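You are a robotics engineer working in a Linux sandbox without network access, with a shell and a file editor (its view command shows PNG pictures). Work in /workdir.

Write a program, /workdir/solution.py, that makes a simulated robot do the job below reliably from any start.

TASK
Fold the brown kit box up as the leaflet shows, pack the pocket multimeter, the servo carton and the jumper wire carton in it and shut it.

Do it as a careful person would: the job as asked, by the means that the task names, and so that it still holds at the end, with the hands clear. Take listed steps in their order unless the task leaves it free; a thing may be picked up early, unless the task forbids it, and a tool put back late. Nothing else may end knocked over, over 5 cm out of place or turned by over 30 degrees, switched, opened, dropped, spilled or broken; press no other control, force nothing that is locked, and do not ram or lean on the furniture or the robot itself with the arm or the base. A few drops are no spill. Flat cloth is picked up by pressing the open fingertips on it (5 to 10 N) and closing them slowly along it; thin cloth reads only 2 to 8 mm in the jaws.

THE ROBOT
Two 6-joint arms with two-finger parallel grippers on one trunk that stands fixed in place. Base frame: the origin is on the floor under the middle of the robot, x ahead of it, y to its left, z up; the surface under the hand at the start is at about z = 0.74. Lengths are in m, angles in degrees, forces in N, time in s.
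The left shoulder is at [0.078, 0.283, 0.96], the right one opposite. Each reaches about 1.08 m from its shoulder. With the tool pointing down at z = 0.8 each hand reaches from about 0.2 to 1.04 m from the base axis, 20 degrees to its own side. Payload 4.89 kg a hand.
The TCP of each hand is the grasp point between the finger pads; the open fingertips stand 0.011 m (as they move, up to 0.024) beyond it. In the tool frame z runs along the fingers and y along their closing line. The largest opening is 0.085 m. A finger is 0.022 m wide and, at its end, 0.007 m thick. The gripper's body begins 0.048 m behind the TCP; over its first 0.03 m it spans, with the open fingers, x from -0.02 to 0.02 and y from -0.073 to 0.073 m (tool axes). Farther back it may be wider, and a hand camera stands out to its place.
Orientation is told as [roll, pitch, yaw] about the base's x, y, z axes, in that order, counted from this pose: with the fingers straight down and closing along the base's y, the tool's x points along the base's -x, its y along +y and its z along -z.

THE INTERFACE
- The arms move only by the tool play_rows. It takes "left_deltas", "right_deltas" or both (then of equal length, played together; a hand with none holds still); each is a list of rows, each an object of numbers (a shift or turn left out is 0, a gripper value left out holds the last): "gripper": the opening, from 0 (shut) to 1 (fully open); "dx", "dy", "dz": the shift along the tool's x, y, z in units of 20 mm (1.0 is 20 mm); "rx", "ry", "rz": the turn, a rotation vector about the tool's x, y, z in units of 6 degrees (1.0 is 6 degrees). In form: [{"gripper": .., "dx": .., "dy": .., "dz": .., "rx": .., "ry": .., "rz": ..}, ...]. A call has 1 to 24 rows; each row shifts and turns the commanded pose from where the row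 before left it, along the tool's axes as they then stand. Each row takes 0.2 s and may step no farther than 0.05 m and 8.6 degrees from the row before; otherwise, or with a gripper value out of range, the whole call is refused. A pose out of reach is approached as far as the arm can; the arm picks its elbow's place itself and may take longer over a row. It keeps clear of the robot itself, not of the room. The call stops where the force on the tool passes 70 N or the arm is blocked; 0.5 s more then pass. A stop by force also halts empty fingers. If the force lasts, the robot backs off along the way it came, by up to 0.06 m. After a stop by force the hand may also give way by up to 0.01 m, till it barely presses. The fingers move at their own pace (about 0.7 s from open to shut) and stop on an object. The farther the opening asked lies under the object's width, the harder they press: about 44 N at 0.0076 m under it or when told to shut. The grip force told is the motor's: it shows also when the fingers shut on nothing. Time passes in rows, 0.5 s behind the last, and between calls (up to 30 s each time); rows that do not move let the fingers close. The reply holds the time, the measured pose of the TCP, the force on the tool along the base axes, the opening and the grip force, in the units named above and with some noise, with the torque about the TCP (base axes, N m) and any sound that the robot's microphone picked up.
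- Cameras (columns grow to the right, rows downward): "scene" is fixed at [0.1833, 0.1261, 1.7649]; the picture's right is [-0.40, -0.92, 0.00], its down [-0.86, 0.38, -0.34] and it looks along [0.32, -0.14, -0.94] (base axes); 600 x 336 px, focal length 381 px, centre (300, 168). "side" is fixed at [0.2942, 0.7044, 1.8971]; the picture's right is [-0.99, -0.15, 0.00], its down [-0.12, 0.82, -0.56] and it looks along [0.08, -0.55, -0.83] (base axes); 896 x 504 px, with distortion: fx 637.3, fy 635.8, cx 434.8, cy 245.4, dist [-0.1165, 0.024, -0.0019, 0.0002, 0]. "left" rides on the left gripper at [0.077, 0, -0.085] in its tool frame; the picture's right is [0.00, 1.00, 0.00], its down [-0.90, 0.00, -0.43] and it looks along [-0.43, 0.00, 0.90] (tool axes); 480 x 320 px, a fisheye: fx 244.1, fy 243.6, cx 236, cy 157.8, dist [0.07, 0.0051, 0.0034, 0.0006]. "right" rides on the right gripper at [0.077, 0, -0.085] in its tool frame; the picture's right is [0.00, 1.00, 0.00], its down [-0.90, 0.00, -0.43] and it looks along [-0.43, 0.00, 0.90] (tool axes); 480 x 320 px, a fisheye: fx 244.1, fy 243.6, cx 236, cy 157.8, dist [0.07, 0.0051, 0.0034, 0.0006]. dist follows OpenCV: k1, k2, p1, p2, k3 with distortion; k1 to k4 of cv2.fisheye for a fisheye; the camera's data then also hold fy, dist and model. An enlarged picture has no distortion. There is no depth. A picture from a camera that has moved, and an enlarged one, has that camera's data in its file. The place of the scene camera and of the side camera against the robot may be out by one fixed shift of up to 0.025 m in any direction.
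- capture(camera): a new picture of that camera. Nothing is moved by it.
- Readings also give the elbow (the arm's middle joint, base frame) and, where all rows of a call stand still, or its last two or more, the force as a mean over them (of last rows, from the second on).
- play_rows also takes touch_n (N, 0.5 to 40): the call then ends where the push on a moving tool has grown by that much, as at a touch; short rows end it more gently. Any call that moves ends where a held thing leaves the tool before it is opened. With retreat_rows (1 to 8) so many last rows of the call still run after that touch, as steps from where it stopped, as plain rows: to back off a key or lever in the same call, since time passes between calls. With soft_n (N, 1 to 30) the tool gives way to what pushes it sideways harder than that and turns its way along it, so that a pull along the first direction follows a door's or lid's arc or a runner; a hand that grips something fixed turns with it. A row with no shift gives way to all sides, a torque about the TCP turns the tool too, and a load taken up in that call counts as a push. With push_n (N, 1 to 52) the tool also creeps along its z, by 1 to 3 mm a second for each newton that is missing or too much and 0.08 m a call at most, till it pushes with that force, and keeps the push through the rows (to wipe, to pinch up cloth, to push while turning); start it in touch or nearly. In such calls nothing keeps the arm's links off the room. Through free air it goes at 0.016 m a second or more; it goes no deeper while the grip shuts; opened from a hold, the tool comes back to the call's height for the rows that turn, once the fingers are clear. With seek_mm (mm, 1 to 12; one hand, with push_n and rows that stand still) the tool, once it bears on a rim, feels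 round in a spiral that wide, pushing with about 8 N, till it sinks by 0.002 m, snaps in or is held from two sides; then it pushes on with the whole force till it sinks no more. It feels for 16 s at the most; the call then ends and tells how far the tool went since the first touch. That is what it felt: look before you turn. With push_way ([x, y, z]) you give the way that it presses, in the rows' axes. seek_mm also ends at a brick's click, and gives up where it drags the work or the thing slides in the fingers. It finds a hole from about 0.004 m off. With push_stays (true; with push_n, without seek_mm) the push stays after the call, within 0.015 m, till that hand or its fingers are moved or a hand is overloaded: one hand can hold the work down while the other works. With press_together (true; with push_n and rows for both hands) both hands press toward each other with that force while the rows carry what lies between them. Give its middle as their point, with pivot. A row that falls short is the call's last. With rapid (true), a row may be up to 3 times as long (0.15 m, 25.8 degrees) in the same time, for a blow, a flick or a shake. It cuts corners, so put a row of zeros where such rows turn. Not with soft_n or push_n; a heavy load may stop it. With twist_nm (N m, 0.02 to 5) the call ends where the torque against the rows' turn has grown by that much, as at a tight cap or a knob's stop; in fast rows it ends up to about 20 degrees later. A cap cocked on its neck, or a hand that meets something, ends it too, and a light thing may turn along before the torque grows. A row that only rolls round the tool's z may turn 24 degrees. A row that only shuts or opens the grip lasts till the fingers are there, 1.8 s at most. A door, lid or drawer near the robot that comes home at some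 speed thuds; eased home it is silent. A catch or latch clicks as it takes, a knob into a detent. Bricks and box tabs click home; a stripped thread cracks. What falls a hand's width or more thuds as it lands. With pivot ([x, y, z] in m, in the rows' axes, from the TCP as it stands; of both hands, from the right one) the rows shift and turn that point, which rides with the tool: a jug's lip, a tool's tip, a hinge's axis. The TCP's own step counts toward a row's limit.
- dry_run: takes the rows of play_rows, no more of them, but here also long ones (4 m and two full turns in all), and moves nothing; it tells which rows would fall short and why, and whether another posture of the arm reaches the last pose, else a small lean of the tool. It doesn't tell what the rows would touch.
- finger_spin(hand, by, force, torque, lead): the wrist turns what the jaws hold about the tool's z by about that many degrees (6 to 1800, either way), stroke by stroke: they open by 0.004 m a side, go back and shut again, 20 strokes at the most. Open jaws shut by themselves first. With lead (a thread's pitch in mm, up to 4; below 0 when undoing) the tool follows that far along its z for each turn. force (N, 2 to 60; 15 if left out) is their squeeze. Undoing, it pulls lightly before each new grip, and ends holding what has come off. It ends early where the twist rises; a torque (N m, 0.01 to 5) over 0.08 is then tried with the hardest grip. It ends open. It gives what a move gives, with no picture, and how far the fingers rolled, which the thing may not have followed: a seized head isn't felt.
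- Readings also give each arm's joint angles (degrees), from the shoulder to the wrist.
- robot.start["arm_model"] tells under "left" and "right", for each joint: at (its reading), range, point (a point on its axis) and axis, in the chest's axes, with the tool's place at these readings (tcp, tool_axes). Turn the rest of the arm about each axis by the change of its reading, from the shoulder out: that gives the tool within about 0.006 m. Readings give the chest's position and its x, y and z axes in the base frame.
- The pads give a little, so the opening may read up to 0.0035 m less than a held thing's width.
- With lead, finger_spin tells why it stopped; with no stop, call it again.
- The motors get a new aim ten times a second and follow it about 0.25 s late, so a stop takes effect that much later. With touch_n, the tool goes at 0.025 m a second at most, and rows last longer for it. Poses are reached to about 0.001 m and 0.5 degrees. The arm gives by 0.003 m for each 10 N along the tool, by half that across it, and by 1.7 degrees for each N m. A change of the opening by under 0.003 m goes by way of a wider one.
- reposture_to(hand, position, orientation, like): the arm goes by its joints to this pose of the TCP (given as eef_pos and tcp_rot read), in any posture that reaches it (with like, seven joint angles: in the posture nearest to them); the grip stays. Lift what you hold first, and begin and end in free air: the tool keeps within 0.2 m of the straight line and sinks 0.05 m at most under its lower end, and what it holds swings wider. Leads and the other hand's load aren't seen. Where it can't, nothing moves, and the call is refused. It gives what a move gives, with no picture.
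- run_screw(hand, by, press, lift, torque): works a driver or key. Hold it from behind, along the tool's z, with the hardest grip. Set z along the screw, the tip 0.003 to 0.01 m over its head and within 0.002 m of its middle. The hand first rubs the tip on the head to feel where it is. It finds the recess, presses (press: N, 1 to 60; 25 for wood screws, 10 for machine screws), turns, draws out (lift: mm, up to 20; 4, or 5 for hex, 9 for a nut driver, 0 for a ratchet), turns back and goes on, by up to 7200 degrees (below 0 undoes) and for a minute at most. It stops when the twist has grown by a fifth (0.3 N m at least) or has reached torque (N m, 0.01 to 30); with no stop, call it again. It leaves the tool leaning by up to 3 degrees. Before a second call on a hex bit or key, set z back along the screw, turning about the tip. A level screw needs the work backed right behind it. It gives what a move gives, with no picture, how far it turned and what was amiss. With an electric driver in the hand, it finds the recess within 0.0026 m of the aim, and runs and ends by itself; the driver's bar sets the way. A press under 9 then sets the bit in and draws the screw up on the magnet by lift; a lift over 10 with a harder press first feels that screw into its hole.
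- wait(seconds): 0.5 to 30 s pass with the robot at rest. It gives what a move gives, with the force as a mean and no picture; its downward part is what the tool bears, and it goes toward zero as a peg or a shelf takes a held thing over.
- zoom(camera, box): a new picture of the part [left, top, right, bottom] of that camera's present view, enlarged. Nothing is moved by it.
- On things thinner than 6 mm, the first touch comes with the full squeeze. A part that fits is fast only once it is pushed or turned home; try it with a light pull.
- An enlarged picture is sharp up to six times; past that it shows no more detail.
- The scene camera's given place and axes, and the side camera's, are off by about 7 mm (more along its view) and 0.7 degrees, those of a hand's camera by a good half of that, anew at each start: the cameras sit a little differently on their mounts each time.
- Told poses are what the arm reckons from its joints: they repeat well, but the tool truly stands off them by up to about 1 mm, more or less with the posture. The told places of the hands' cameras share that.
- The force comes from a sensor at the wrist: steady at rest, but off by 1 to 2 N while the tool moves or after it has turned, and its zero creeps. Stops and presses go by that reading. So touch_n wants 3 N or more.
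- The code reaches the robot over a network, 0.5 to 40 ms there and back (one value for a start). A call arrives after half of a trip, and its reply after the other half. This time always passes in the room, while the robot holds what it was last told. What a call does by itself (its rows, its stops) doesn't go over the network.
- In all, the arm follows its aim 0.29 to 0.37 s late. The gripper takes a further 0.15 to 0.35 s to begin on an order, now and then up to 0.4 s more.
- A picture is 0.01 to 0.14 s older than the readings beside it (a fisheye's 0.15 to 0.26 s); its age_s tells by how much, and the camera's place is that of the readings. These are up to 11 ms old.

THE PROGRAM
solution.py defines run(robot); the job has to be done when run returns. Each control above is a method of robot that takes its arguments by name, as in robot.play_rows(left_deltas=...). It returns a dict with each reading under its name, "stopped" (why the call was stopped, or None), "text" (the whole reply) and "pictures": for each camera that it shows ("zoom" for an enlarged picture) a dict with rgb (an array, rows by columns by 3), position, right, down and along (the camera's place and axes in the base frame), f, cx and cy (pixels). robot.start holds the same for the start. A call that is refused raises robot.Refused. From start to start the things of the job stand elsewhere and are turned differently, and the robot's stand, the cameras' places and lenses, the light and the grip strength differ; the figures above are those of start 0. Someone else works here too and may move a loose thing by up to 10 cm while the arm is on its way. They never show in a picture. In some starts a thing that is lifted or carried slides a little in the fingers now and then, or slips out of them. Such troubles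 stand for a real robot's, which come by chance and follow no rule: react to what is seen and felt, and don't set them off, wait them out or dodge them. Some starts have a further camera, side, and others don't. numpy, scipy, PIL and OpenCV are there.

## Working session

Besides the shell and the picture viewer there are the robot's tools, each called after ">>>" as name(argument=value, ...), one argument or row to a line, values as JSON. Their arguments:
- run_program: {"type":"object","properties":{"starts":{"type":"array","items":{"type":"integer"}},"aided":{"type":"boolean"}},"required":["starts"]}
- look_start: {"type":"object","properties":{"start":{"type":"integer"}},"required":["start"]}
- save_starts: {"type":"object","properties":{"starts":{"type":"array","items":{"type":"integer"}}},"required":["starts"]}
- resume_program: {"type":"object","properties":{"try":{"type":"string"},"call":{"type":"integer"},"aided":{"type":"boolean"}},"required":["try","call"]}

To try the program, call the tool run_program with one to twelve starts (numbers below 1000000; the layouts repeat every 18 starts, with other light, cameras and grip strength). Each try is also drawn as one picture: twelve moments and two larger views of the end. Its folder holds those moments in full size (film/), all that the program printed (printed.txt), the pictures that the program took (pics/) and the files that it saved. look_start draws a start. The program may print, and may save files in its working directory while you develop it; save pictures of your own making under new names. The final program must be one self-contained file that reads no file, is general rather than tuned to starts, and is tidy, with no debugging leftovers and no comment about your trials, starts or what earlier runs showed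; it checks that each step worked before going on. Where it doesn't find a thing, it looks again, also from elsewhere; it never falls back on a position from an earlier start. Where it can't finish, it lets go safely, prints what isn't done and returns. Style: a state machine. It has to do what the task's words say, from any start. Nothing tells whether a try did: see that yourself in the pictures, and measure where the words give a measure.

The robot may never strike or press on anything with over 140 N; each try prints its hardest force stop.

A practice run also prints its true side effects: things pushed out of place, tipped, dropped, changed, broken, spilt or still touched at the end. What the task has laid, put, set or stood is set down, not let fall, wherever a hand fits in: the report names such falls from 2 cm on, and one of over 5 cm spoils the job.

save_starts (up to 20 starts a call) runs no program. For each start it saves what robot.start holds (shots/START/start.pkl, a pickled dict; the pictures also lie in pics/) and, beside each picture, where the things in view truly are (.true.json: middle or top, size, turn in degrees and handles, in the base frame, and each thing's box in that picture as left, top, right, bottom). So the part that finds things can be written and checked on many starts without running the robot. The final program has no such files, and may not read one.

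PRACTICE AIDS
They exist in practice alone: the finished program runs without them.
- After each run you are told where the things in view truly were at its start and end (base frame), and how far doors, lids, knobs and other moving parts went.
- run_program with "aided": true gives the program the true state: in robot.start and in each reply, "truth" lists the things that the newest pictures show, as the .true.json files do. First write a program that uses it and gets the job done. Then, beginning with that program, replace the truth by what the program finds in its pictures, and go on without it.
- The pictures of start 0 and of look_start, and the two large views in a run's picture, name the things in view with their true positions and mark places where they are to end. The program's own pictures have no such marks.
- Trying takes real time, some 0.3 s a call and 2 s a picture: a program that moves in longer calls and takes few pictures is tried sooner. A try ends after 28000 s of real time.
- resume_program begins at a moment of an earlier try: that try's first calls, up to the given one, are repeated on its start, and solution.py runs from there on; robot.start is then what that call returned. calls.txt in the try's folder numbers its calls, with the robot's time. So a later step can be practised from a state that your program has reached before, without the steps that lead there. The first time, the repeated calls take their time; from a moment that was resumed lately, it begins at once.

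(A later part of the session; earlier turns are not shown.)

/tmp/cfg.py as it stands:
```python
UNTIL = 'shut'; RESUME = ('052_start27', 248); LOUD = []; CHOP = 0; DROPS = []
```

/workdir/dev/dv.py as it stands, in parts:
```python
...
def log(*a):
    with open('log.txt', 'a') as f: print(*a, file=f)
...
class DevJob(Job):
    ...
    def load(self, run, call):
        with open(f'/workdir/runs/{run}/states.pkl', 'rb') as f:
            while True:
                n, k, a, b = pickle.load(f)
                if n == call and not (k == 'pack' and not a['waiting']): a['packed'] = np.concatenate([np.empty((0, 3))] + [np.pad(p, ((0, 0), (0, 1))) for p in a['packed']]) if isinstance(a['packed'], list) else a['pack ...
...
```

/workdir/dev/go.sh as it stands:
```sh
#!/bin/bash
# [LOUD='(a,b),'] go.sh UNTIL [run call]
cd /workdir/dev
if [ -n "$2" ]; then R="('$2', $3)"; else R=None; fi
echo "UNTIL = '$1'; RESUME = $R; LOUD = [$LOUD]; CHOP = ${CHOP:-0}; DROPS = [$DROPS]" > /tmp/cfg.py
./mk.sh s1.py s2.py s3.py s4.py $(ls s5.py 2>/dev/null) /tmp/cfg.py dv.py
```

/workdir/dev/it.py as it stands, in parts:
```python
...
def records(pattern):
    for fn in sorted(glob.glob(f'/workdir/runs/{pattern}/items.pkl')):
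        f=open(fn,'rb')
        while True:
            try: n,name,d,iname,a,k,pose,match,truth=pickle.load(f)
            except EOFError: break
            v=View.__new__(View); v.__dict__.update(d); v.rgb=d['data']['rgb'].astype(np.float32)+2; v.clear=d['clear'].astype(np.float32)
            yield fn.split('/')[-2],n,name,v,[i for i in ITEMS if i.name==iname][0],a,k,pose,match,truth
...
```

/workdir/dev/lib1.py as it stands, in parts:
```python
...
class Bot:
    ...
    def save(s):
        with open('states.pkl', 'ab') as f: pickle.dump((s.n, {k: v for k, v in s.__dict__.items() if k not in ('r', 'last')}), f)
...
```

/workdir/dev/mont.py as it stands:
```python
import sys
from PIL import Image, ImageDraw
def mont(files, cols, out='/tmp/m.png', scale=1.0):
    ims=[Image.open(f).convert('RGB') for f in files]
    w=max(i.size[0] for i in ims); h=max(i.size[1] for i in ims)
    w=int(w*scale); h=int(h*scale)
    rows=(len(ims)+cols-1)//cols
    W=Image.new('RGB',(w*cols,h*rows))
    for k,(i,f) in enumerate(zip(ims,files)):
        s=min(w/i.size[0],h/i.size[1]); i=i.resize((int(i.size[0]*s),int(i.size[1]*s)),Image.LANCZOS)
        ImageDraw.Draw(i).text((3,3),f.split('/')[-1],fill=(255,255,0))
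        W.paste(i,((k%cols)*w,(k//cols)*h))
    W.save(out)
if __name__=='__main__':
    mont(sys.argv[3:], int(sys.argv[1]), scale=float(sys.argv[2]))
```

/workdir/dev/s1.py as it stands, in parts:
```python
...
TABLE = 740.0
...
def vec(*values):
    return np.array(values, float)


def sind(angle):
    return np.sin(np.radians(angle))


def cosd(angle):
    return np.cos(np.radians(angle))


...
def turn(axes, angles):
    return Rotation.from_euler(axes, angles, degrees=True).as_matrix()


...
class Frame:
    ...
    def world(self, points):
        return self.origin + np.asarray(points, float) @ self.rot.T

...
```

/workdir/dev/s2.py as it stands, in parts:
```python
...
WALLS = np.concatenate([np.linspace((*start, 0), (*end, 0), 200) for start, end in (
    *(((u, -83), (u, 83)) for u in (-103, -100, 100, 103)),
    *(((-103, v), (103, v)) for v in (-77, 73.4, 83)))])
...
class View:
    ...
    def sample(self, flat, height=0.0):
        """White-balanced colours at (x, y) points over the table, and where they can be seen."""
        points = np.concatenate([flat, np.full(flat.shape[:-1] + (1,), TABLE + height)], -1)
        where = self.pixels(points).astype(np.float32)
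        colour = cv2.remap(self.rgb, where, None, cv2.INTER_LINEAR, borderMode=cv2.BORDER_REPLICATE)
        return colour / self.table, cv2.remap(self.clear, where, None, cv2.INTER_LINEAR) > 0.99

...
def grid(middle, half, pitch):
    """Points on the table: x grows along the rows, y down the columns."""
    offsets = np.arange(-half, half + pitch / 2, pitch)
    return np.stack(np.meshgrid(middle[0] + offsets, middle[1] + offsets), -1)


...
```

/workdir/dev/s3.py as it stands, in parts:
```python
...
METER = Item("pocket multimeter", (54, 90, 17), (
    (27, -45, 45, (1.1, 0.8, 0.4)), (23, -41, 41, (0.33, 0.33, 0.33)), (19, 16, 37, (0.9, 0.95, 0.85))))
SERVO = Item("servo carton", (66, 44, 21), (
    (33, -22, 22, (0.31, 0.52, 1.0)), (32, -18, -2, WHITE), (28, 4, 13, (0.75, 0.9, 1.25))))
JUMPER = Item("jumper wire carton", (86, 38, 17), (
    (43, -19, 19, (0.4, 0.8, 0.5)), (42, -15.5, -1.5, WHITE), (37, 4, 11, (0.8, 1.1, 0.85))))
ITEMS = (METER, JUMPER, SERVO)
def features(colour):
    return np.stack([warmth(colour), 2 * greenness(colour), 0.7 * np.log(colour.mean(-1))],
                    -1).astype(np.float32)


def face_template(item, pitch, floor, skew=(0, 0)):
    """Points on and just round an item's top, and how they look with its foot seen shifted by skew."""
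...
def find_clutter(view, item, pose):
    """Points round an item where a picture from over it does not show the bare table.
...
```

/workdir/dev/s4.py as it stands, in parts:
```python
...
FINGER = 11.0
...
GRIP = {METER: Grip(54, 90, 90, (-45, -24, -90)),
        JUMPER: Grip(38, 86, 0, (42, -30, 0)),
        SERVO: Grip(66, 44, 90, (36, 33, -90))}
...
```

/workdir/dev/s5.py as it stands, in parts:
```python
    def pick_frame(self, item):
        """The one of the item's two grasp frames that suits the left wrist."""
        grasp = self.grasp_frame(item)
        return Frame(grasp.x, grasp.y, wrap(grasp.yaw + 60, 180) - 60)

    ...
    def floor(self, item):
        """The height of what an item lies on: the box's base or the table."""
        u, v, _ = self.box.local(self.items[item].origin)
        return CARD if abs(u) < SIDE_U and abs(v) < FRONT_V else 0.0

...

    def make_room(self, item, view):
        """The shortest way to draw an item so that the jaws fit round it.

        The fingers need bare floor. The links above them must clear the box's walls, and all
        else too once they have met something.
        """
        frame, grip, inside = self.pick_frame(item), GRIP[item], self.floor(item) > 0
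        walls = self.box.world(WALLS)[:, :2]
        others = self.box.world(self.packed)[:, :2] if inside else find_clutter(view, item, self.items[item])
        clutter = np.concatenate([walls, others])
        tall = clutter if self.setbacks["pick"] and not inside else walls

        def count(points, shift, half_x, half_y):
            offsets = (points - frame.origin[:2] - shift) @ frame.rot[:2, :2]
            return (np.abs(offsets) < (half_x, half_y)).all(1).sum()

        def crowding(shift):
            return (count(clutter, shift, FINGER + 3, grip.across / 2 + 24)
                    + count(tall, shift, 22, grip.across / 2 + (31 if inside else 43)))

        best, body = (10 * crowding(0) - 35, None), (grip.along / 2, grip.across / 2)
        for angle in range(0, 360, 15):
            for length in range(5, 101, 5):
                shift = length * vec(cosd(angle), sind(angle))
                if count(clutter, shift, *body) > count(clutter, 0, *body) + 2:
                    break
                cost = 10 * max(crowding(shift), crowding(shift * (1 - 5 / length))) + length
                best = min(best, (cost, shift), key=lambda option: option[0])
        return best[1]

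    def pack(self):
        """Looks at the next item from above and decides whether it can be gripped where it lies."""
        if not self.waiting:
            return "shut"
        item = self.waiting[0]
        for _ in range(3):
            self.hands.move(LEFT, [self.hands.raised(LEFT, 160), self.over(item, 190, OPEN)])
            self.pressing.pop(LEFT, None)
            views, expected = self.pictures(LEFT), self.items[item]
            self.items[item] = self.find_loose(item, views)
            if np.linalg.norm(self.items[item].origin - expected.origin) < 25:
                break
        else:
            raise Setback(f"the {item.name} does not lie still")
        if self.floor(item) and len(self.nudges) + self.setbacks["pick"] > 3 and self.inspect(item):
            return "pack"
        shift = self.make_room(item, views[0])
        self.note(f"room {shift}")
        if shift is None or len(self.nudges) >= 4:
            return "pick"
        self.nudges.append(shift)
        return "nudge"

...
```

```bash
cd /workdir/dev; python3 - <<'E'
s=open('s5.py').read()
a=s.index("    def make_room"); b=s.index("    def pack(self)")
s=s[:a]+'''    def make_room(self, item, view):
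        """The shortest way to draw an item so that the jaws fit round it, or None to leave it.

        The fingers need bare floor and their links must clear the box's walls. Once the hand has
        met something, all that is seen on the table is taken to be as tall as its knuckles.
        """
        frame, grip, inside = self.pick_frame(item), GRIP[item], self.floor(item) > 0
        walls = self.box.world(WALLS)[:, :2]
        others = self.box.world(self.packed)[:, :2] if inside else find_clutter(view, item, self.items[item])
        clutter, body = np.concatenate([walls, others]), (grip.along / 2, grip.across / 2)
        zones = [(clutter, (FINGER + 3, body[1] + 24)), (walls, (22, body[1] + (31 if inside else 43)))]
        if self.setbacks["pick"] and not inside:
            zones.append((others, (24, 80)))

        def count(points, half, shift):
            return (np.abs((points - frame.origin[:2] - shift) @ frame.rot[:2, :2]) < half).all(1).sum()

        def crowding(shift):
            return 10 * sum(count(*zone, shift) for zone in zones)

        least, best = crowding(0) - 35, None
        for angle in range(0, 360, 15):
            way = vec(cosd(angle), sind(angle))
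            for length in range(5, 101, 5):
                if length > least or count(clutter, body, length * way) > count(clutter, body, 0) + 2:
                    break
                cost = length + max(crowding(length * way), crowding((length - 5) * way))
                if cost < least:
                    least, best = cost, length * way
        return best

'''+s[b:]
open('s5.py','w').write(s)
E
DROPS='(65,0,-90),(0,100,-90),(0,60,-90),(0,83,0),' ./go.sh shut 052_start30 239; echo ok
```

```text
ok
```

>>> resume_program(
  try="052_start30",
  call=239,
  aided=true,
)

```text
start 30: the program ran to its end; ended at 810 s after 199 calls; force stops 0; side effects: home wires was dropped, not set down; pocket multimeter was let fall 4 cm into its place; jumper wire carton was let fall 7 cm into its place; picture: runs/054_start30/film.png
truly, at the start (base frame, m): brown kit box middle [0.407, -0.177, 0.741], turned 156.0 degrees; pocket multimeter middle [0.524, 0.15, 0.748], turned -77.0 degrees; brown kit box inside top [0.406, -0.178, 0.743], turned 156.0 degrees; servo carton middle [0.34, 0.07, 0.75], turned 100.0 degrees; jumper wire carton middle [0.542, 0.041, 0.748], turned 3.0 degrees; box leaflet middle [0.717, -0.174, 0.873], turned -92.0 degrees; brown kit box left back ear middle [0.478, -0.324, 0.741], turned to 0.0 degrees (shut 90.0, open 0.0); brown kit box left lid wing middle [0.427, -0.415, 0.741], turned to 0.0 degrees (shut 90.0, open 0.0); brown kit box left side middle [0.521, -0.228, 0.741], turned to 0.0 degrees (shut 90.0, open 0.0); yellow patch plug middle [0.45, 0.228, 0.746], turned -90.0 degrees; brown kit box left front ear middle [0.565, -0.13, 0.741], turned to -0.0 degrees (shut 90.0, open 0.0); brown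 kit box back wall middle [0.364, -0.273, 0.741], turned to -0.0 degrees (shut 90.0, open 0.0); brown kit box lid middle [0.323, -0.365, 0.741], turned to -0.0 degrees (shut 90.0, open 0.0); yellow patch plug middle [0.45, 0.318, 0.746], turned -90.0 degrees; brown kit box inner wall middle [0.472, -0.03, 0.741], turned to -0.0 degrees (shut 90.0, open 0.0); brown kit box wall top middle [0.461, -0.055, 0.741], turned to -0.0 degrees (shut 90.0, open 0.0)
truly, at the end (base frame, m): brown kit box middle [0.425, -0.115, 0.741], turned 180.0 degrees; pocket multimeter middle [0.424, -0.078, 0.775], turned 180.0 degrees; brown kit box inside top [0.425, -0.117, 0.743], turned 180.0 degrees; servo carton middle [0.34, 0.07, 0.75], turned 100.0 degrees; jumper wire carton middle [0.432, 0.013, 0.748], turned 5.0 degrees; brown kit box lid flap middle [0.423, -0.357, 0.883], turned to 52.9 degrees (shut 90.0, open 0.0); brown kit box lid middle [0.424, -0.296, 0.817], turned to -0.2 degrees (shut 90.0, open 0.0); brown kit box right lid wing middle [0.328, -0.287, 0.833], turned to 93.8 degrees (shut 90.0, open 0.0); brown kit box left lid wing middle [0.519, -0.288, 0.833], turned to 94.7 degrees (shut 90.0, open 0.0); brown kit box wall top middle [0.425, -0.037, 0.79], turned to 88.6 degrees (shut 90.0, open 0.0); brown kit box front wall middle [0.425, -0.034, 0.766], turned to 89.4 degrees (shut 90.0, open 0.0); brown kit box right front ear middle [0.353, -0.037, 0.765], turned to 89.6 degrees (shut 90.0, open 0.0); yellow patch plug middle [0.45, 0.228, 0.746], turned -90.0 degrees; brown kit box inner wall middle [0.425, -0.041, 0.766], turned to 90.6 degrees (shut 90.0, open 0.0); yellow patch lead middle [0.349, 0.273, 0.743]; brown kit box left front ear middle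 [0.497, -0.038, 0.765], turned to 89.6 degrees (shut 90.0, open 0.0)
truly, parts that move: brown kit box left back ear turns from 90 (shut) to 0 (open) degrees: 0 at the start, -50.4 to 167.8 on the way, 86.1 at the end; brown kit box left lid wing turns from 90 (shut) to 0 (open) degrees: 0 at the start, 0 to 159.3 on the way, 94.7 at the end; brown kit box left side turns from 90 (shut) to 0 (open) degrees: 0 at the start, 0 to 152.3 on the way, 90.1 at the end; brown kit box left front ear turns from 90 (shut) to 0 (open) degrees: -0 at the start, -50.5 to 165.6 on the way, 89.6 at the end; brown kit box back wall turns from 90 (shut) to 0 (open) degrees: -0 at the start, -1.3 to 88.8 on the way, 37.4 at the end; brown kit box lid turns from 90 (shut) to 0 (open) degrees: -0 at the start, -1.8 to 11.2 on the way, -0.2 at the end; brown kit box inner wall turns from 90 (shut) to 0 (open) degrees: -0 at the start, -0 to 108.3 on the way, 90.6 at the end; brown kit box wall top turns from 90 (shut) to 0 (open) degrees: -0 at the start, -0.1 to 98.5 on the way, 88.6 at the end
stow: dropped on purpose
stow: dropped on purpose
stow: dropped on purpose
pack: the pocket multimeter was not found
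pack: the pocket multimeter was not found
pack: the pocket multimeter was not found
stow: dropped on purpose
pack: the jumper wire carton was not found
pack: the jumper wire carton was not found
pack: the jumper wire carton was not found
Not done: pack, nudge, pick, stow, shut
```

```bash
cd /workdir; cat > dev/lg.sh <<'E'
#!/bin/bash
# short log of the newest (or given) run
d=${1:-$(ls -d /workdir/runs/* | tail -1)}; [ -d "$d" ] || d=$(ls -d /workdir/runs/$1* | tail -1)
grep -v "changed by as much" $d/log.txt | awk '!(/find_item/ && match($0,/ m(-?[0-9.]+)/,a) && a[1]<0.3)' | sed -E 's/ e\[[^]]*\]//g; s/ r\[[^]]*\] w[0-9.]+//; s/  +/ /g' | cut -c1-${W:-150}
E
chmod +x dev/lg.sh; which gawk awk; dev/lg.sh
```

```text
/bin/gawk
/bin/awk
== stow call=240 t=501.2
DROP pocket (65, 0, -90) -> [65.9 -0.3 11. ] yaw 180.0 tilt 0
[246] SETBACK dropped on purpose l[ 65.1 -0.3 142.3] w66.4 lid=-0
== recover call=246 t=510.5
== pack call=248 t=512.6
[251] find_item pocket [66.8 -2.7] 180 m0.47 err [ 0.9 -2.4] z2 0.4
[251] find_item pocket [65.7 -1.5] 179 m0.63 err [-0.2 -1.2] z2 0.9
[254] find_item pocket [67.7 -0.8] -180 m0.40 err [ 1.8 -0.5] z2 0.2
[254] find_item pocket [66.5 0.3] 179 m0.62 err [0.7 0.6] z2 1.2
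[254] room [-30. 0.] l[ 66.2 -0.8 189. ] w85.3 
== nudge call=254 t=523.2
== pack call=258 t=533.8
[261] find_item pocket [37.7 1.2] -179 m0.50 err [ 0.8 -0.3] z2 0.5
[261] find_item pocket [37.3 1.7] -179 m0.72 err [0.5 0.3] z2 0.6
[261] room None l[ 36.9 0.3 189.5] w84.8 
== pick call=261 t=538.2
[264] find_item pocket [37.1 1.8] -179 m0.74 err [0.3 0.4] z2 0.6
== stow call=268 t=548.2
DROP pocket (0, 100, -90) -> [ 3.9 129.2 8. ] yaw 180.0 tilt 0
[274] SETBACK dropped on purpose l[ 0.2 99.6 142.7] w66.4 
== recover call=274 t=555.5
== pack call=276 t=557.6
[282] find_item pocket [ 3.1 127.7] -180 m0.64 err [-0.9 -1.5] z-0 0.3
[285] find_item pocket [ 4.2 128.9] 180 m0.63 err [ 0.3 -0.4] z-0 0.5
[285] room None l[ 3. 127.3 189.4] w85.3 
== pick call=285 t=571.0
[288] find_item pocket [ 4.4 128.8] 180 m0.62 err [ 0.5 -0.4] z-0 0.6
== stow call=292 t=581.1
DROP pocket (0, 60, -90) -> [-0.5 43.2 39. ] yaw 180.0 tilt 41
[298] SETBACK dropped on purpose l[ -0.2 60. 142.8] w66.4 
== recover call=298 t=588.2
== pack call=300 t=590.3
[303] find_item pocket [-14.2 11.3] 91 m0.37 err [ 31.7 -14.1] z30 89.7 TILT 41
[306] find_item pocket [20. 12.6] -95 m0.40 err [-28.8 -23. ] z30 -84.7 TILT 41
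[309] find_item pocket [-24.8 15.4] 91 m0.43 err [ 27.5 -24.7] z30 89.7 TILT 41
[312] find_item pocket [-288.4 121.9] 76 m0.31 err [ -8. -298.4] z30 -75.8 TILT 41
[315] find_item pocket [-19.2 7.6] 93 m0.37 err [ 34.7 -20.3] z30 87.8 TILT 41
[318] find_item pocket [-16.9 8.8] 94 m0.38 err [ 33.1 -19. ] z30 86.2 TILT 41
[318] SETBACK the pocket multimeter was not found l[-41.1 229.9 280.6] w85.3 
== recover call=318 t=615.5
== pack call=320 t=618.8
[323] find_item pocket [-13.9 11.2] 93 m0.39 err [ 31.3 -14.9] z30 87.7 TILT 41
[326] find_item pocket [19.9 11.7] -95 m0.41 err [-29.8 -22.7] z30 -85.1 TILT 41
[329] find_item pocket [-25. 15.4] 90 m0.43 err [ 27.7 -24.6] z30 -89.8 TILT 41
[335] find_item pocket [-19.1 7.1] 93 m0.38 err [ 35.3 -20.3] z30 87.8 TILT 41
[338] find_item pocket [-17.5 8.7] 93 m0.38 err [ 33.6 -18.8] z30 87.4 TILT 41
[338] SETBACK the pocket multimeter was not found l[-41. 230. 280.2] w85.3 
== recover call=338 t=645.0
== pack call=340 t=648.2
[343] find_item pocket [-14.1 11.5] 91 m0.38 err [ 31.5 -14.2] z30 89.3 TILT 41
[346] find_item pocket [20.1 11.9] -94 m0.41 err [-29.6 -23. ] z30 -85.1 TILT 41
[349] find_item pocket [-24.3 15.7] 91 m0.42 err [ 27.1 -24.3] z30 89.5 TILT 41
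[352] find_item pocket [-289. 118.4] 78 m0.33 err [ -14.5 -297.8] z30 -77.8 TILT 41
[355] find_item pocket [-19.3 7.8] 92 m0.36 err [ 34.7 -20.2] z30 88.3 TILT 41
[358] find_item pocket [-17.4 9.3] 92 m0.39 err [ 33.2 -18.2] z30 88.3 TILT 41
[358] SETBACK the pocket multimeter was not found l[-42. 228.8 280.4] w85.3 
== recover call=358 t=678.7
== pack call=360 t=682.7
[363] find_item jumper [115.6 151.4] 3 m0.86 err [0.2 0.6] z-0 0.5
[363] room None l[115.9 150.6 189. ] w85.3 
== pick call=363 t=688.4
[366] find_item jumper [116.6 151.5] 3 m0.87 err [-0.8 0.6] z-0 0.6
== stow call=370 t=698.8
DROP jumper (0, 83, 0) -> [ 6. 123.3 8. ] yaw 5.0 tilt 180
[376] SETBACK dropped on purpose l[ -0.4 83.5 139.7] w50.0 
== recover call=376 t=706.6
== pack call=378 t=708.7
[381] find_item jumper [ 3.6 140.1] -175 m0.53 err [-0.8 17. ] z-0 -0.0 TILT 180
[384] find_item jumper [ 7.7 105.7] 5 m0.59 err [-0.3 17.6] z-0 0.5 TILT 180
[387] find_item jumper [-18.8 144.9] 179 m0.48 err [-25.1 21.2] z-0 6.3 TILT 180
[390] find_item jumper [ 6.8 103.9] 10 m0.46 err [ 2.6 19.3] z-0 -4.7 TILT 180
[393] find_item jumper [ 6.9 105.4] 5 m0.54 err [ 0.6 17.9] z-0 0.6 TILT 180
[396] find_item jumper [ 8.4 105.5] 5 m0.58 err [-1. 17.9] z-0 0.8 TILT 180
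[396] SETBACK the jumper wire carton was not found l[-41.8 229.7 279.9] w85.3 
== recover call=396 t=736.4
== pack call=398 t=740.1
[401] find_item jumper [ 4.1 141.4] -177 m0.55 err [-0.7 18.2] z-0 1.9 TILT 180
[404] find_item jumper [ 7.6 105.2] 4 m0.58 err [-0.2 18.1] z-0 0.9 TILT 180
[410] find_item jumper [ 5.6 106.1] 6 m0.48 err [ 2.1 17. ] z-0 -0.5 TILT 180
[413] find_item jumper [ 6.3 104.7] 5 m0.52 err [ 1.1 18.5] z-0 0.7 TILT 180
[416] find_item jumper [ 8.5 105.5] 5 m0.57 err [-0.9 17.9] z-0 0.1 TILT 180
[416] SETBACK the jumper wire carton was not found l[-41.4 229.6 279.1] w85.3 
== recover call=416 t=772.2
== pack call=418 t=775.9
[421] find_item jumper [ 3.7 141. ] -176 m0.54 err [-0.9 17.8] z-0 1.0 TILT 180
[424] find_item jumper [ 7.8 105.5] 4 m0.59 err [-0.4 17.8] z-0 1.0 TILT 180
[427] find_item jumper [ 5.6 105.4] 4 m0.48 err [ 1.6 17.7] z-0 1.3 TILT 180
[430] find_item jumper [ 5.8 105.8] 7 m0.48 err [ 2.3 17.4] z-0 -1.4 TILT 180
[433] find_item jumper [ 6.5 106.2] 5 m0.55 err [ 1. 17.] z-0 0.3 TILT 180
[436] find_item jumper [ 8.4 105.1] 6 m0.56 err [-0.6 18.3] z-0 -0.2 TILT 180
[436] SETBACK the jumper wire carton was not found l[-41.3 230. 279.7] w85.3 
```

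```bash
cd /workdir/runs/054_start30; ls pics/*left.png | tr '\n' ' ' | sed 's/pics\///g; s/_left.png//g'; f=($(ls pics/*left.png)); n=${#f[@]}; python3 ../../dev/mont.py 4 0.9 ${f[$((n-52))]} ${f[$((n-50))]} ${f[$((n-46))]} ${f[$((n-44))]} ${f[$((n-40))]} ${f[$((n-39))]} ${f[$((n-38))]} ${f[$((n-37))]} ${f[$((n-19))]} ${f[$((n-18))]} ${f[$((n-17))]} ${f[$((n-16))]}
```

```text
288 293 296 304 307 318 323 326 329 332 343 348 351 354 357 360 363 369 372 375 378 381 384 390 393 396 399 402 405 411 414 424 429 432 435 439 442 445 450 453 456 459 463 466 471 474 477 480 483 487 
```

View /tmp/m.png

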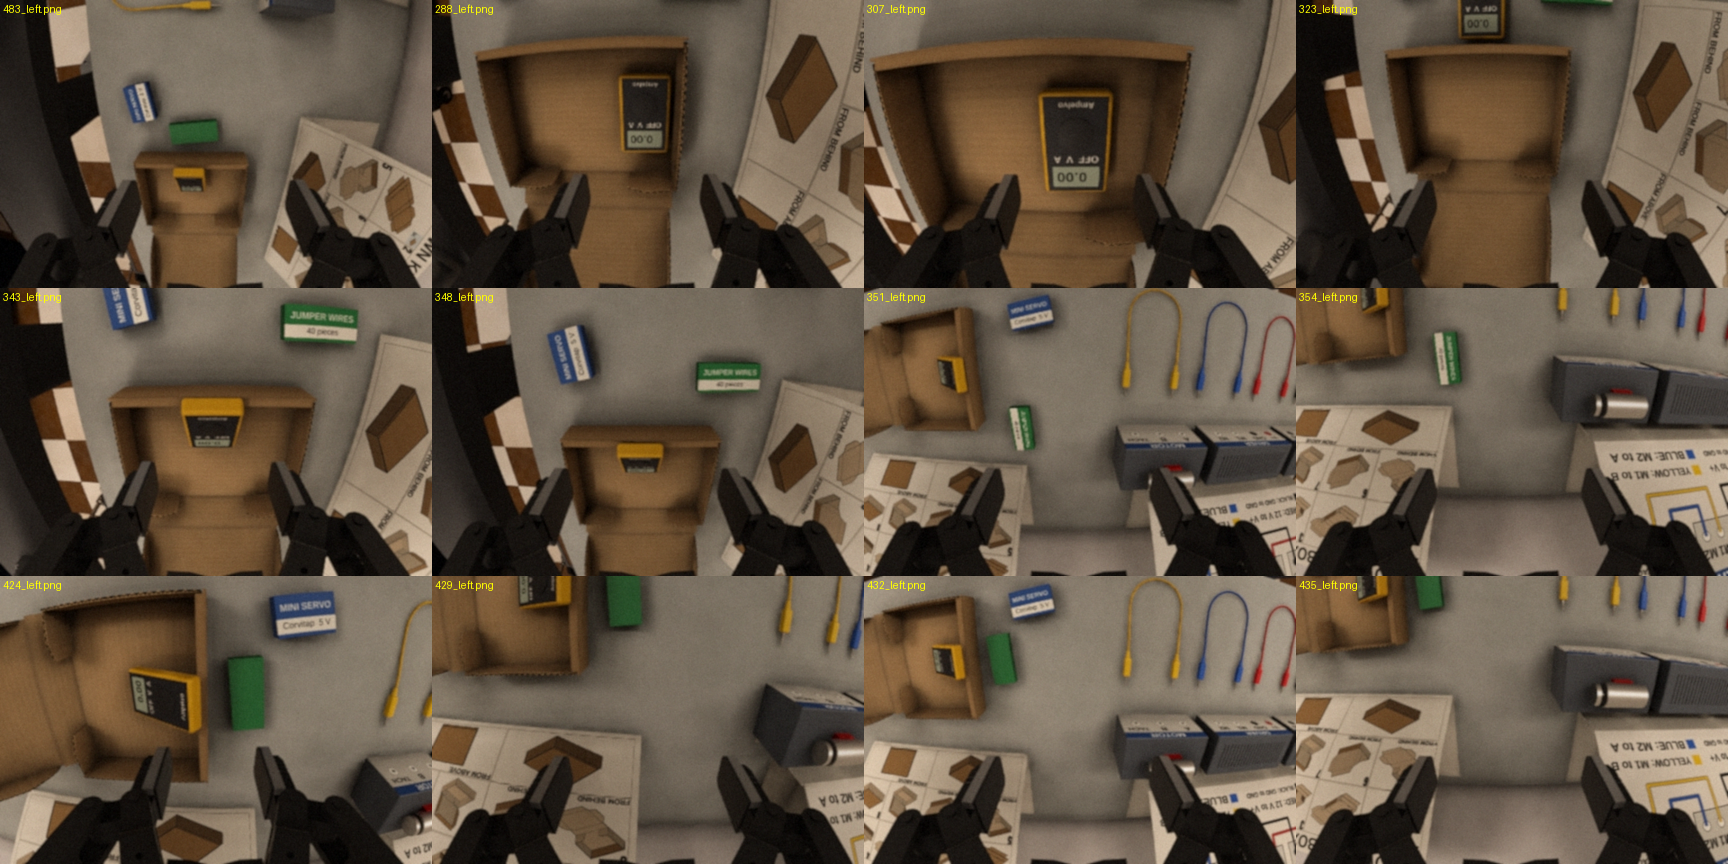

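```bash
cd /workdir/dev; cat > it6.py <<'E'
exec(open('/workdir/dev/it.py').read().split("if __name__")[0])
from PIL import Image
seen_=set(); ims=[]
for run,n,name,v,item,a,k,pose,match,truth in list(records('05[24]*'))+list(records('049*')):
    if not truth or name!='find_item' or n<200 or match<0.6 or (run,item.name) in seen_ or v.centre[2]>950: continue
    seen_.add((run,item.name))
    pts,_=face_template(item,1.0,0)
    c,_=v.sample(vec(pose.x,pose.y)+pts@pose.rot[:2,:2].T,item.size[2]); f=features(c).reshape(-1,3); c=c.reshape(-1,3)
    own=features(vec(*item.face[0][3]))[:2]; d=f[:,:2]@own/np.linalg.norm(own)
    sel=d>np.percentile(d,88 if item is METER else 70)
    print(run,item.name[:6],np.median(c[sel],0),np.median(f[sel],0),'card %.2f'%v.card)
for run,n,name,v,item,a,k,pose,match,truth in records('054*'):
    if n in (303,306,381,384) and a[1]==330:
        c,seen=v.sample(grid((425,-40),150,1.0),30); f=features(c)
        ims.append(np.vstack([np.uint8(np.clip(c*150,0,255))]+[np.uint8(np.clip(100+f[...,[i,i,i]]*80,0,255)) for i in (0,1)]))
Image.fromarray(np.hstack(ims)).save('/tmp/m.png')
E
python3 it6.py | sort -k2,2 -s
```

```text
052_start26 jumper [0.28 0.64 0.39] [-0.3   1.27 -0.58] card 0.49
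052_start27 jumper [0.32 0.74 0.45] [-0.33  1.36 -0.48] card 0.49
052_start28 jumper [0.3  0.72 0.42] [-0.33  1.42 -0.51] card 0.49
052_start29 jumper [0.25 0.62 0.36] [-0.4   1.46 -0.62] card 0.50
052_start30 jumper [0.32 0.73 0.43] [-0.27  1.35 -0.5 ] card 0.50
052_start31 jumper [0.26 0.59 0.37] [-0.32  1.26 -0.63] card 0.48
052_start32 jumper [0.32 0.76 0.46] [-0.36  1.35 -0.47] card 0.48
052_start33 jumper [0.29 0.72 0.42] [-0.37  1.46 -0.51] card 0.50
054_start30 jumper [0.27 0.65 0.37] [-0.29  1.42 -0.6 ] card 0.50
049_start20 jumper [0.33 0.8  0.47] [-0.36  1.44 -0.44] card 0.52
049_start22 jumper [0.25 0.54 0.33] [-0.3   1.31 -0.68] card 0.47
049_start23 jumper [0.39 0.79 0.51] [-0.26  1.15 -0.41] card 0.50
049_start24 jumper [0.3  0.75 0.43] [-0.36  1.45 -0.49] card 0.52
049_start25 jumper [0.28 0.69 0.4 ] [-0.35  1.47 -0.55] card 0.49
052_start26 pocket [1.12 0.86 0.33] [ 1.16  0.64 -0.18] card 0.49
052_start27 pocket [1.05 0.81 0.32] [ 1.13  0.65 -0.21] card 0.49
052_start28 pocket [1.03 0.78 0.28] [ 1.19  0.66 -0.26] card 0.49
052_start29 pocket [0.98 0.75 0.3 ] [ 1.13  0.59 -0.27] card 0.50
052_start30 pocket [1.02 0.78 0.28] [ 1.21  0.68 -0.25] card 0.50
052_start31 pocket [0.93 0.72 0.28] [ 1.15  0.64 -0.29] card 0.48
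052_start32 pocket [1.09 0.81 0.33] [ 1.11  0.63 -0.24] card 0.48
052_start33 pocket [0.99 0.74 0.25] [ 1.22  0.68 -0.3 ] card 0.50
054_start30 pocket [0.65 0.45 0.13] [ 1.52  0.83 -0.63] card 0.50
049_start20 pocket [1.13 0.85 0.31] [ 1.22  0.7  -0.2 ] card 0.52
049_start22 pocket [0.96 0.74 0.28] [ 1.1   0.65 -0.29] card 0.47
049_start23 pocket [1.05 0.79 0.28] [ 1.18  0.66 -0.24] card 0.50
049_start24 pocket [1.07 0.81 0.25] [ 1.3   0.74 -0.22] card 0.52
049_start25 pocket [1.05 0.79 0.3 ] [ 1.15  0.64 -0.24] card 0.49
052_start26 servo  [0.18 0.32 0.63] [-1.26 -0.12 -0.69] card 0.49
052_start27 servo  [0.33 0.53 0.96] [-1.03 -0.15 -0.35] card 0.49
052_start28 servo  [0.24 0.43 0.86] [-1.26 -0.11 -0.47] card 0.49
052_start29 servo  [0.26 0.45 0.87] [-1.21 -0.11 -0.45] card 0.50
052_start30 servo  [0.25 0.44 0.87] [-1.23 -0.11 -0.46] card 0.50
052_start31 servo  [0.31 0.49 0.9 ] [-1.06 -0.14 -0.4 ] card 0.48
052_start32 servo  [0.28 0.45 0.85] [-1.11 -0.12 -0.45] card 0.48
052_start33 servo  [0.22 0.41 0.82] [-1.28 -0.09 -0.51] card 0.50
049_start20 servo  [0.28 0.48 0.93] [-1.19 -0.13 -0.41] card 0.52
049_start22 servo  [0.27 0.45 0.84] [-1.15 -0.1  -0.46] card 0.47
049_start23 servo  [0.34 0.5  0.91] [-0.99 -0.19 -0.38] card 0.50
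049_start24 servo  [0.25 0.44 0.87] [-1.27 -0.1  -0.46] card 0.52
049_start25 servo  [0.24 0.41 0.79] [-1.21 -0.12 -0.52] card 0.49
```

View /tmp/m.png

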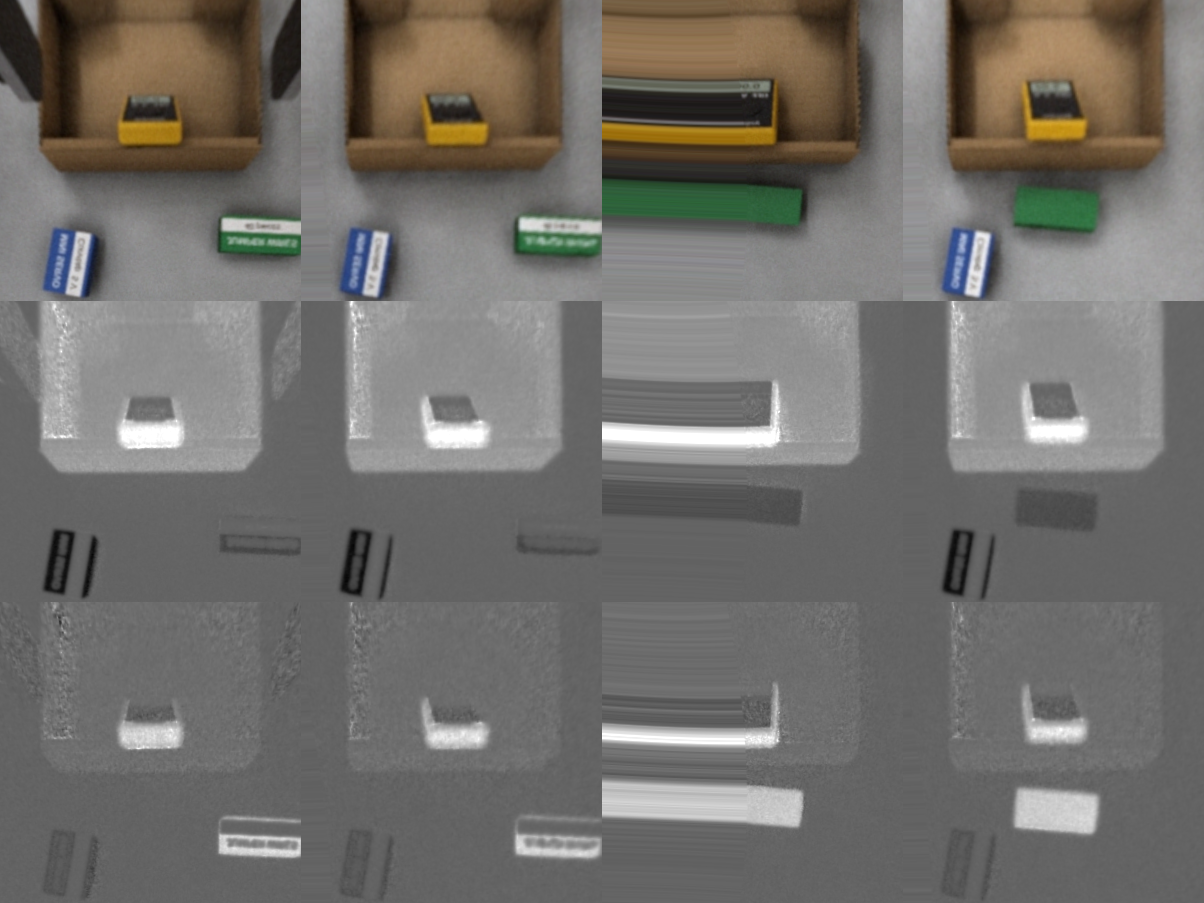

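```bash
cd /workdir/dev; cat > it7.py <<'E'
exec(open('/workdir/dev/it.py').read().split("if __name__")[0])
from PIL import Image
R={i.name:[] for i in ITEMS}
for run,n,name,v,item,a,k,pose,match,truth in list(records('05[234]*'))+list(records('049*')):
    if not truth or name!='find_item' or truth['tilt'] or np.linalg.norm(1000*vec(*truth['centre'][:2])-pose.origin[:2])>5 or match<0.5: continue
    fl=3 if truth['centre'][2]*1000-740-item.size[2]/2>1.2 else 0
    if (len(a)>2 and a[2]>0)!=(fl>0): continue
    g=vec(pose.x,pose.y,pose.yaw)
    skew = (v.centre[:2] - g[:2]) * item.size[2] / (v.centre[2] - TABLE - fl) @ turn("z", g[2])[:2, :2]
    pts,_=face_template(item,1.5,fl)
    c,_=v.sample(g[:2]+pts@pose.rot[:2,:2].T,fl+item.size[2])
    R[item.name].append((fl,skew,features(c),c,match,run,n))
pickle.dump(R,open('/tmp/R.pkl','wb'))
ims=[]
for it in ITEMS:
    r=R[it.name]; print(it.name,len(r),np.percentile([x[4] for x in r],(0,10,50)))
    m=np.mean([x[3] for x in r if not x[0]],0); im=cv2.resize(np.uint8(np.clip(m*150,0,255)),None,fx=6,fy=6,interpolation=0)
    ims.append(np.pad(im,((0,420-im.shape[0]),(0,10),(0,0))))
Image.fromarray(np.hstack(ims)).save('/tmp/m.png')
E
python3 it7.py
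```

```text
pocket multimeter 60 [0.62 0.67 0.77]
jumper wire carton 71 [0.82 0.84 0.86]
servo carton 73 [0.77 0.79 0.84]
```

View /tmp/m.png

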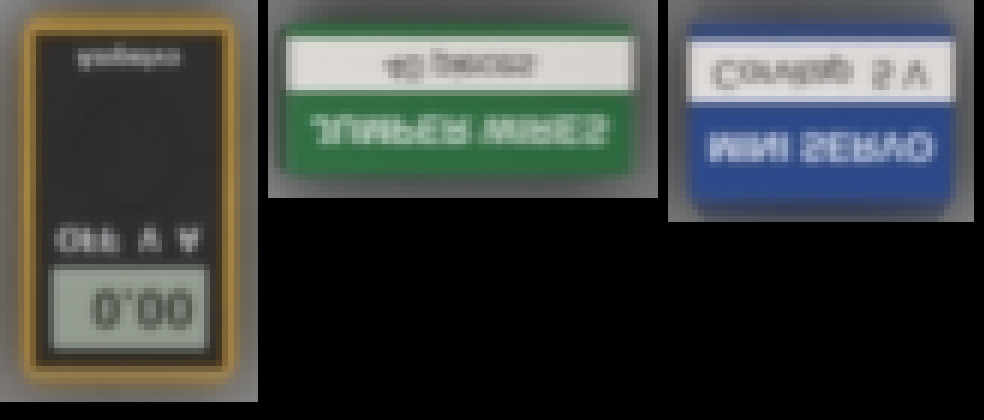

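```bash
cd /workdir/dev; cat > it8.py <<'E'
exec(open('/workdir/dev/it.py').read().split("if __name__")[0])
R=pickle.load(open('/tmp/R.pkl','rb'))
def scores(item):
    out=[]
    for fl,skew,f,*_ in R[item.name]:
        _,t=face_template(item,1.5,fl,skew); m=t.mean((0,1)); t=(t-m)/np.linalg.norm(t-m); o=f.mean((0,1))
        out.append(((f-o)*t).sum()/np.linalg.norm(f-o)-0.5*np.linalg.norm((o-m)[:2]))
    return np.array(out)
def meter(p): return METER._replace(face=((27,-45,45,tuple(np.exp(p[:3]))),(27-p[3],-45+p[3],45-p[3],(p[4],)*3),(19.5,16,37,(0.95,1.0,0.92)),(18,7,13,(0.6,)*3),(13,-38,-33,(0.65,)*3),(13,22,32,(0.7,0.75,0.7))))
def cost(p): s=np.sort(scores(meter(p))); return -(s.mean()+s[:10].mean())
r=minimize(cost,[0.2,-0.1,-1.5,3,0.3],method='Nelder-Mead',options=dict(maxfev=250)); print(np.exp(r.x[:3]),r.x[3:],np.percentile(scores(meter(r.x)),(0,10,50)))
for it,body in ((JUMPER,(0.28,0.68,0.4)),(SERVO,(0.24,0.43,0.86))):
    print(np.percentile(scores(it),(0,10,50)),np.percentile(scores(it._replace(face=((*it.face[0][:3],body),)+it.face[1:])),(0,10,50)))
for GREY,BROWN in (((0.9,)*3,(0.9,0.7,0.5)),((0.75,)*3,(0.75,0.55,0.36)),((0.65,)*3,(0.6,0.43,0.27))):
    for it in (meter(r.x),JUMPER,SERVO):
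        s=scores(it); fl=np.array([x[0] for x in R[it.name]])>0; print(GREY[0],it.name[:5],np.percentile(s[~fl],(0,10,50)),np.percentile(s[fl],(0,10,50)))
E
python3 it8.py
```

```text
[1.15 0.84 0.34] [3.88 0.36] [0.67 0.71 0.79]
[0.82 0.84 0.86] [0.76 0.79 0.83]
[0.77 0.79 0.84] [0.75 0.77 0.83]
0.9 pocke [0.67 0.71 0.79] [0.69 0.73 0.79]
0.9 jumpe [0.83 0.84 0.86] [0.82 0.83 0.86]
0.9 servo [0.77 0.8  0.86] [0.78 0.79 0.8 ]
0.75 pocke [0.68 0.72 0.79] [0.74 0.77 0.83]
0.75 jumpe [0.84 0.85 0.87] [0.84 0.85 0.87]
0.75 servo [0.76 0.8  0.86] [0.81 0.82 0.83]
0.65 pocke [0.68 0.72 0.77] [0.74 0.79 0.85]
0.65 jumpe [0.83 0.85 0.87] [0.84 0.85 0.88]
0.65 servo [0.75 0.8  0.86] [0.82 0.83 0.84]
```

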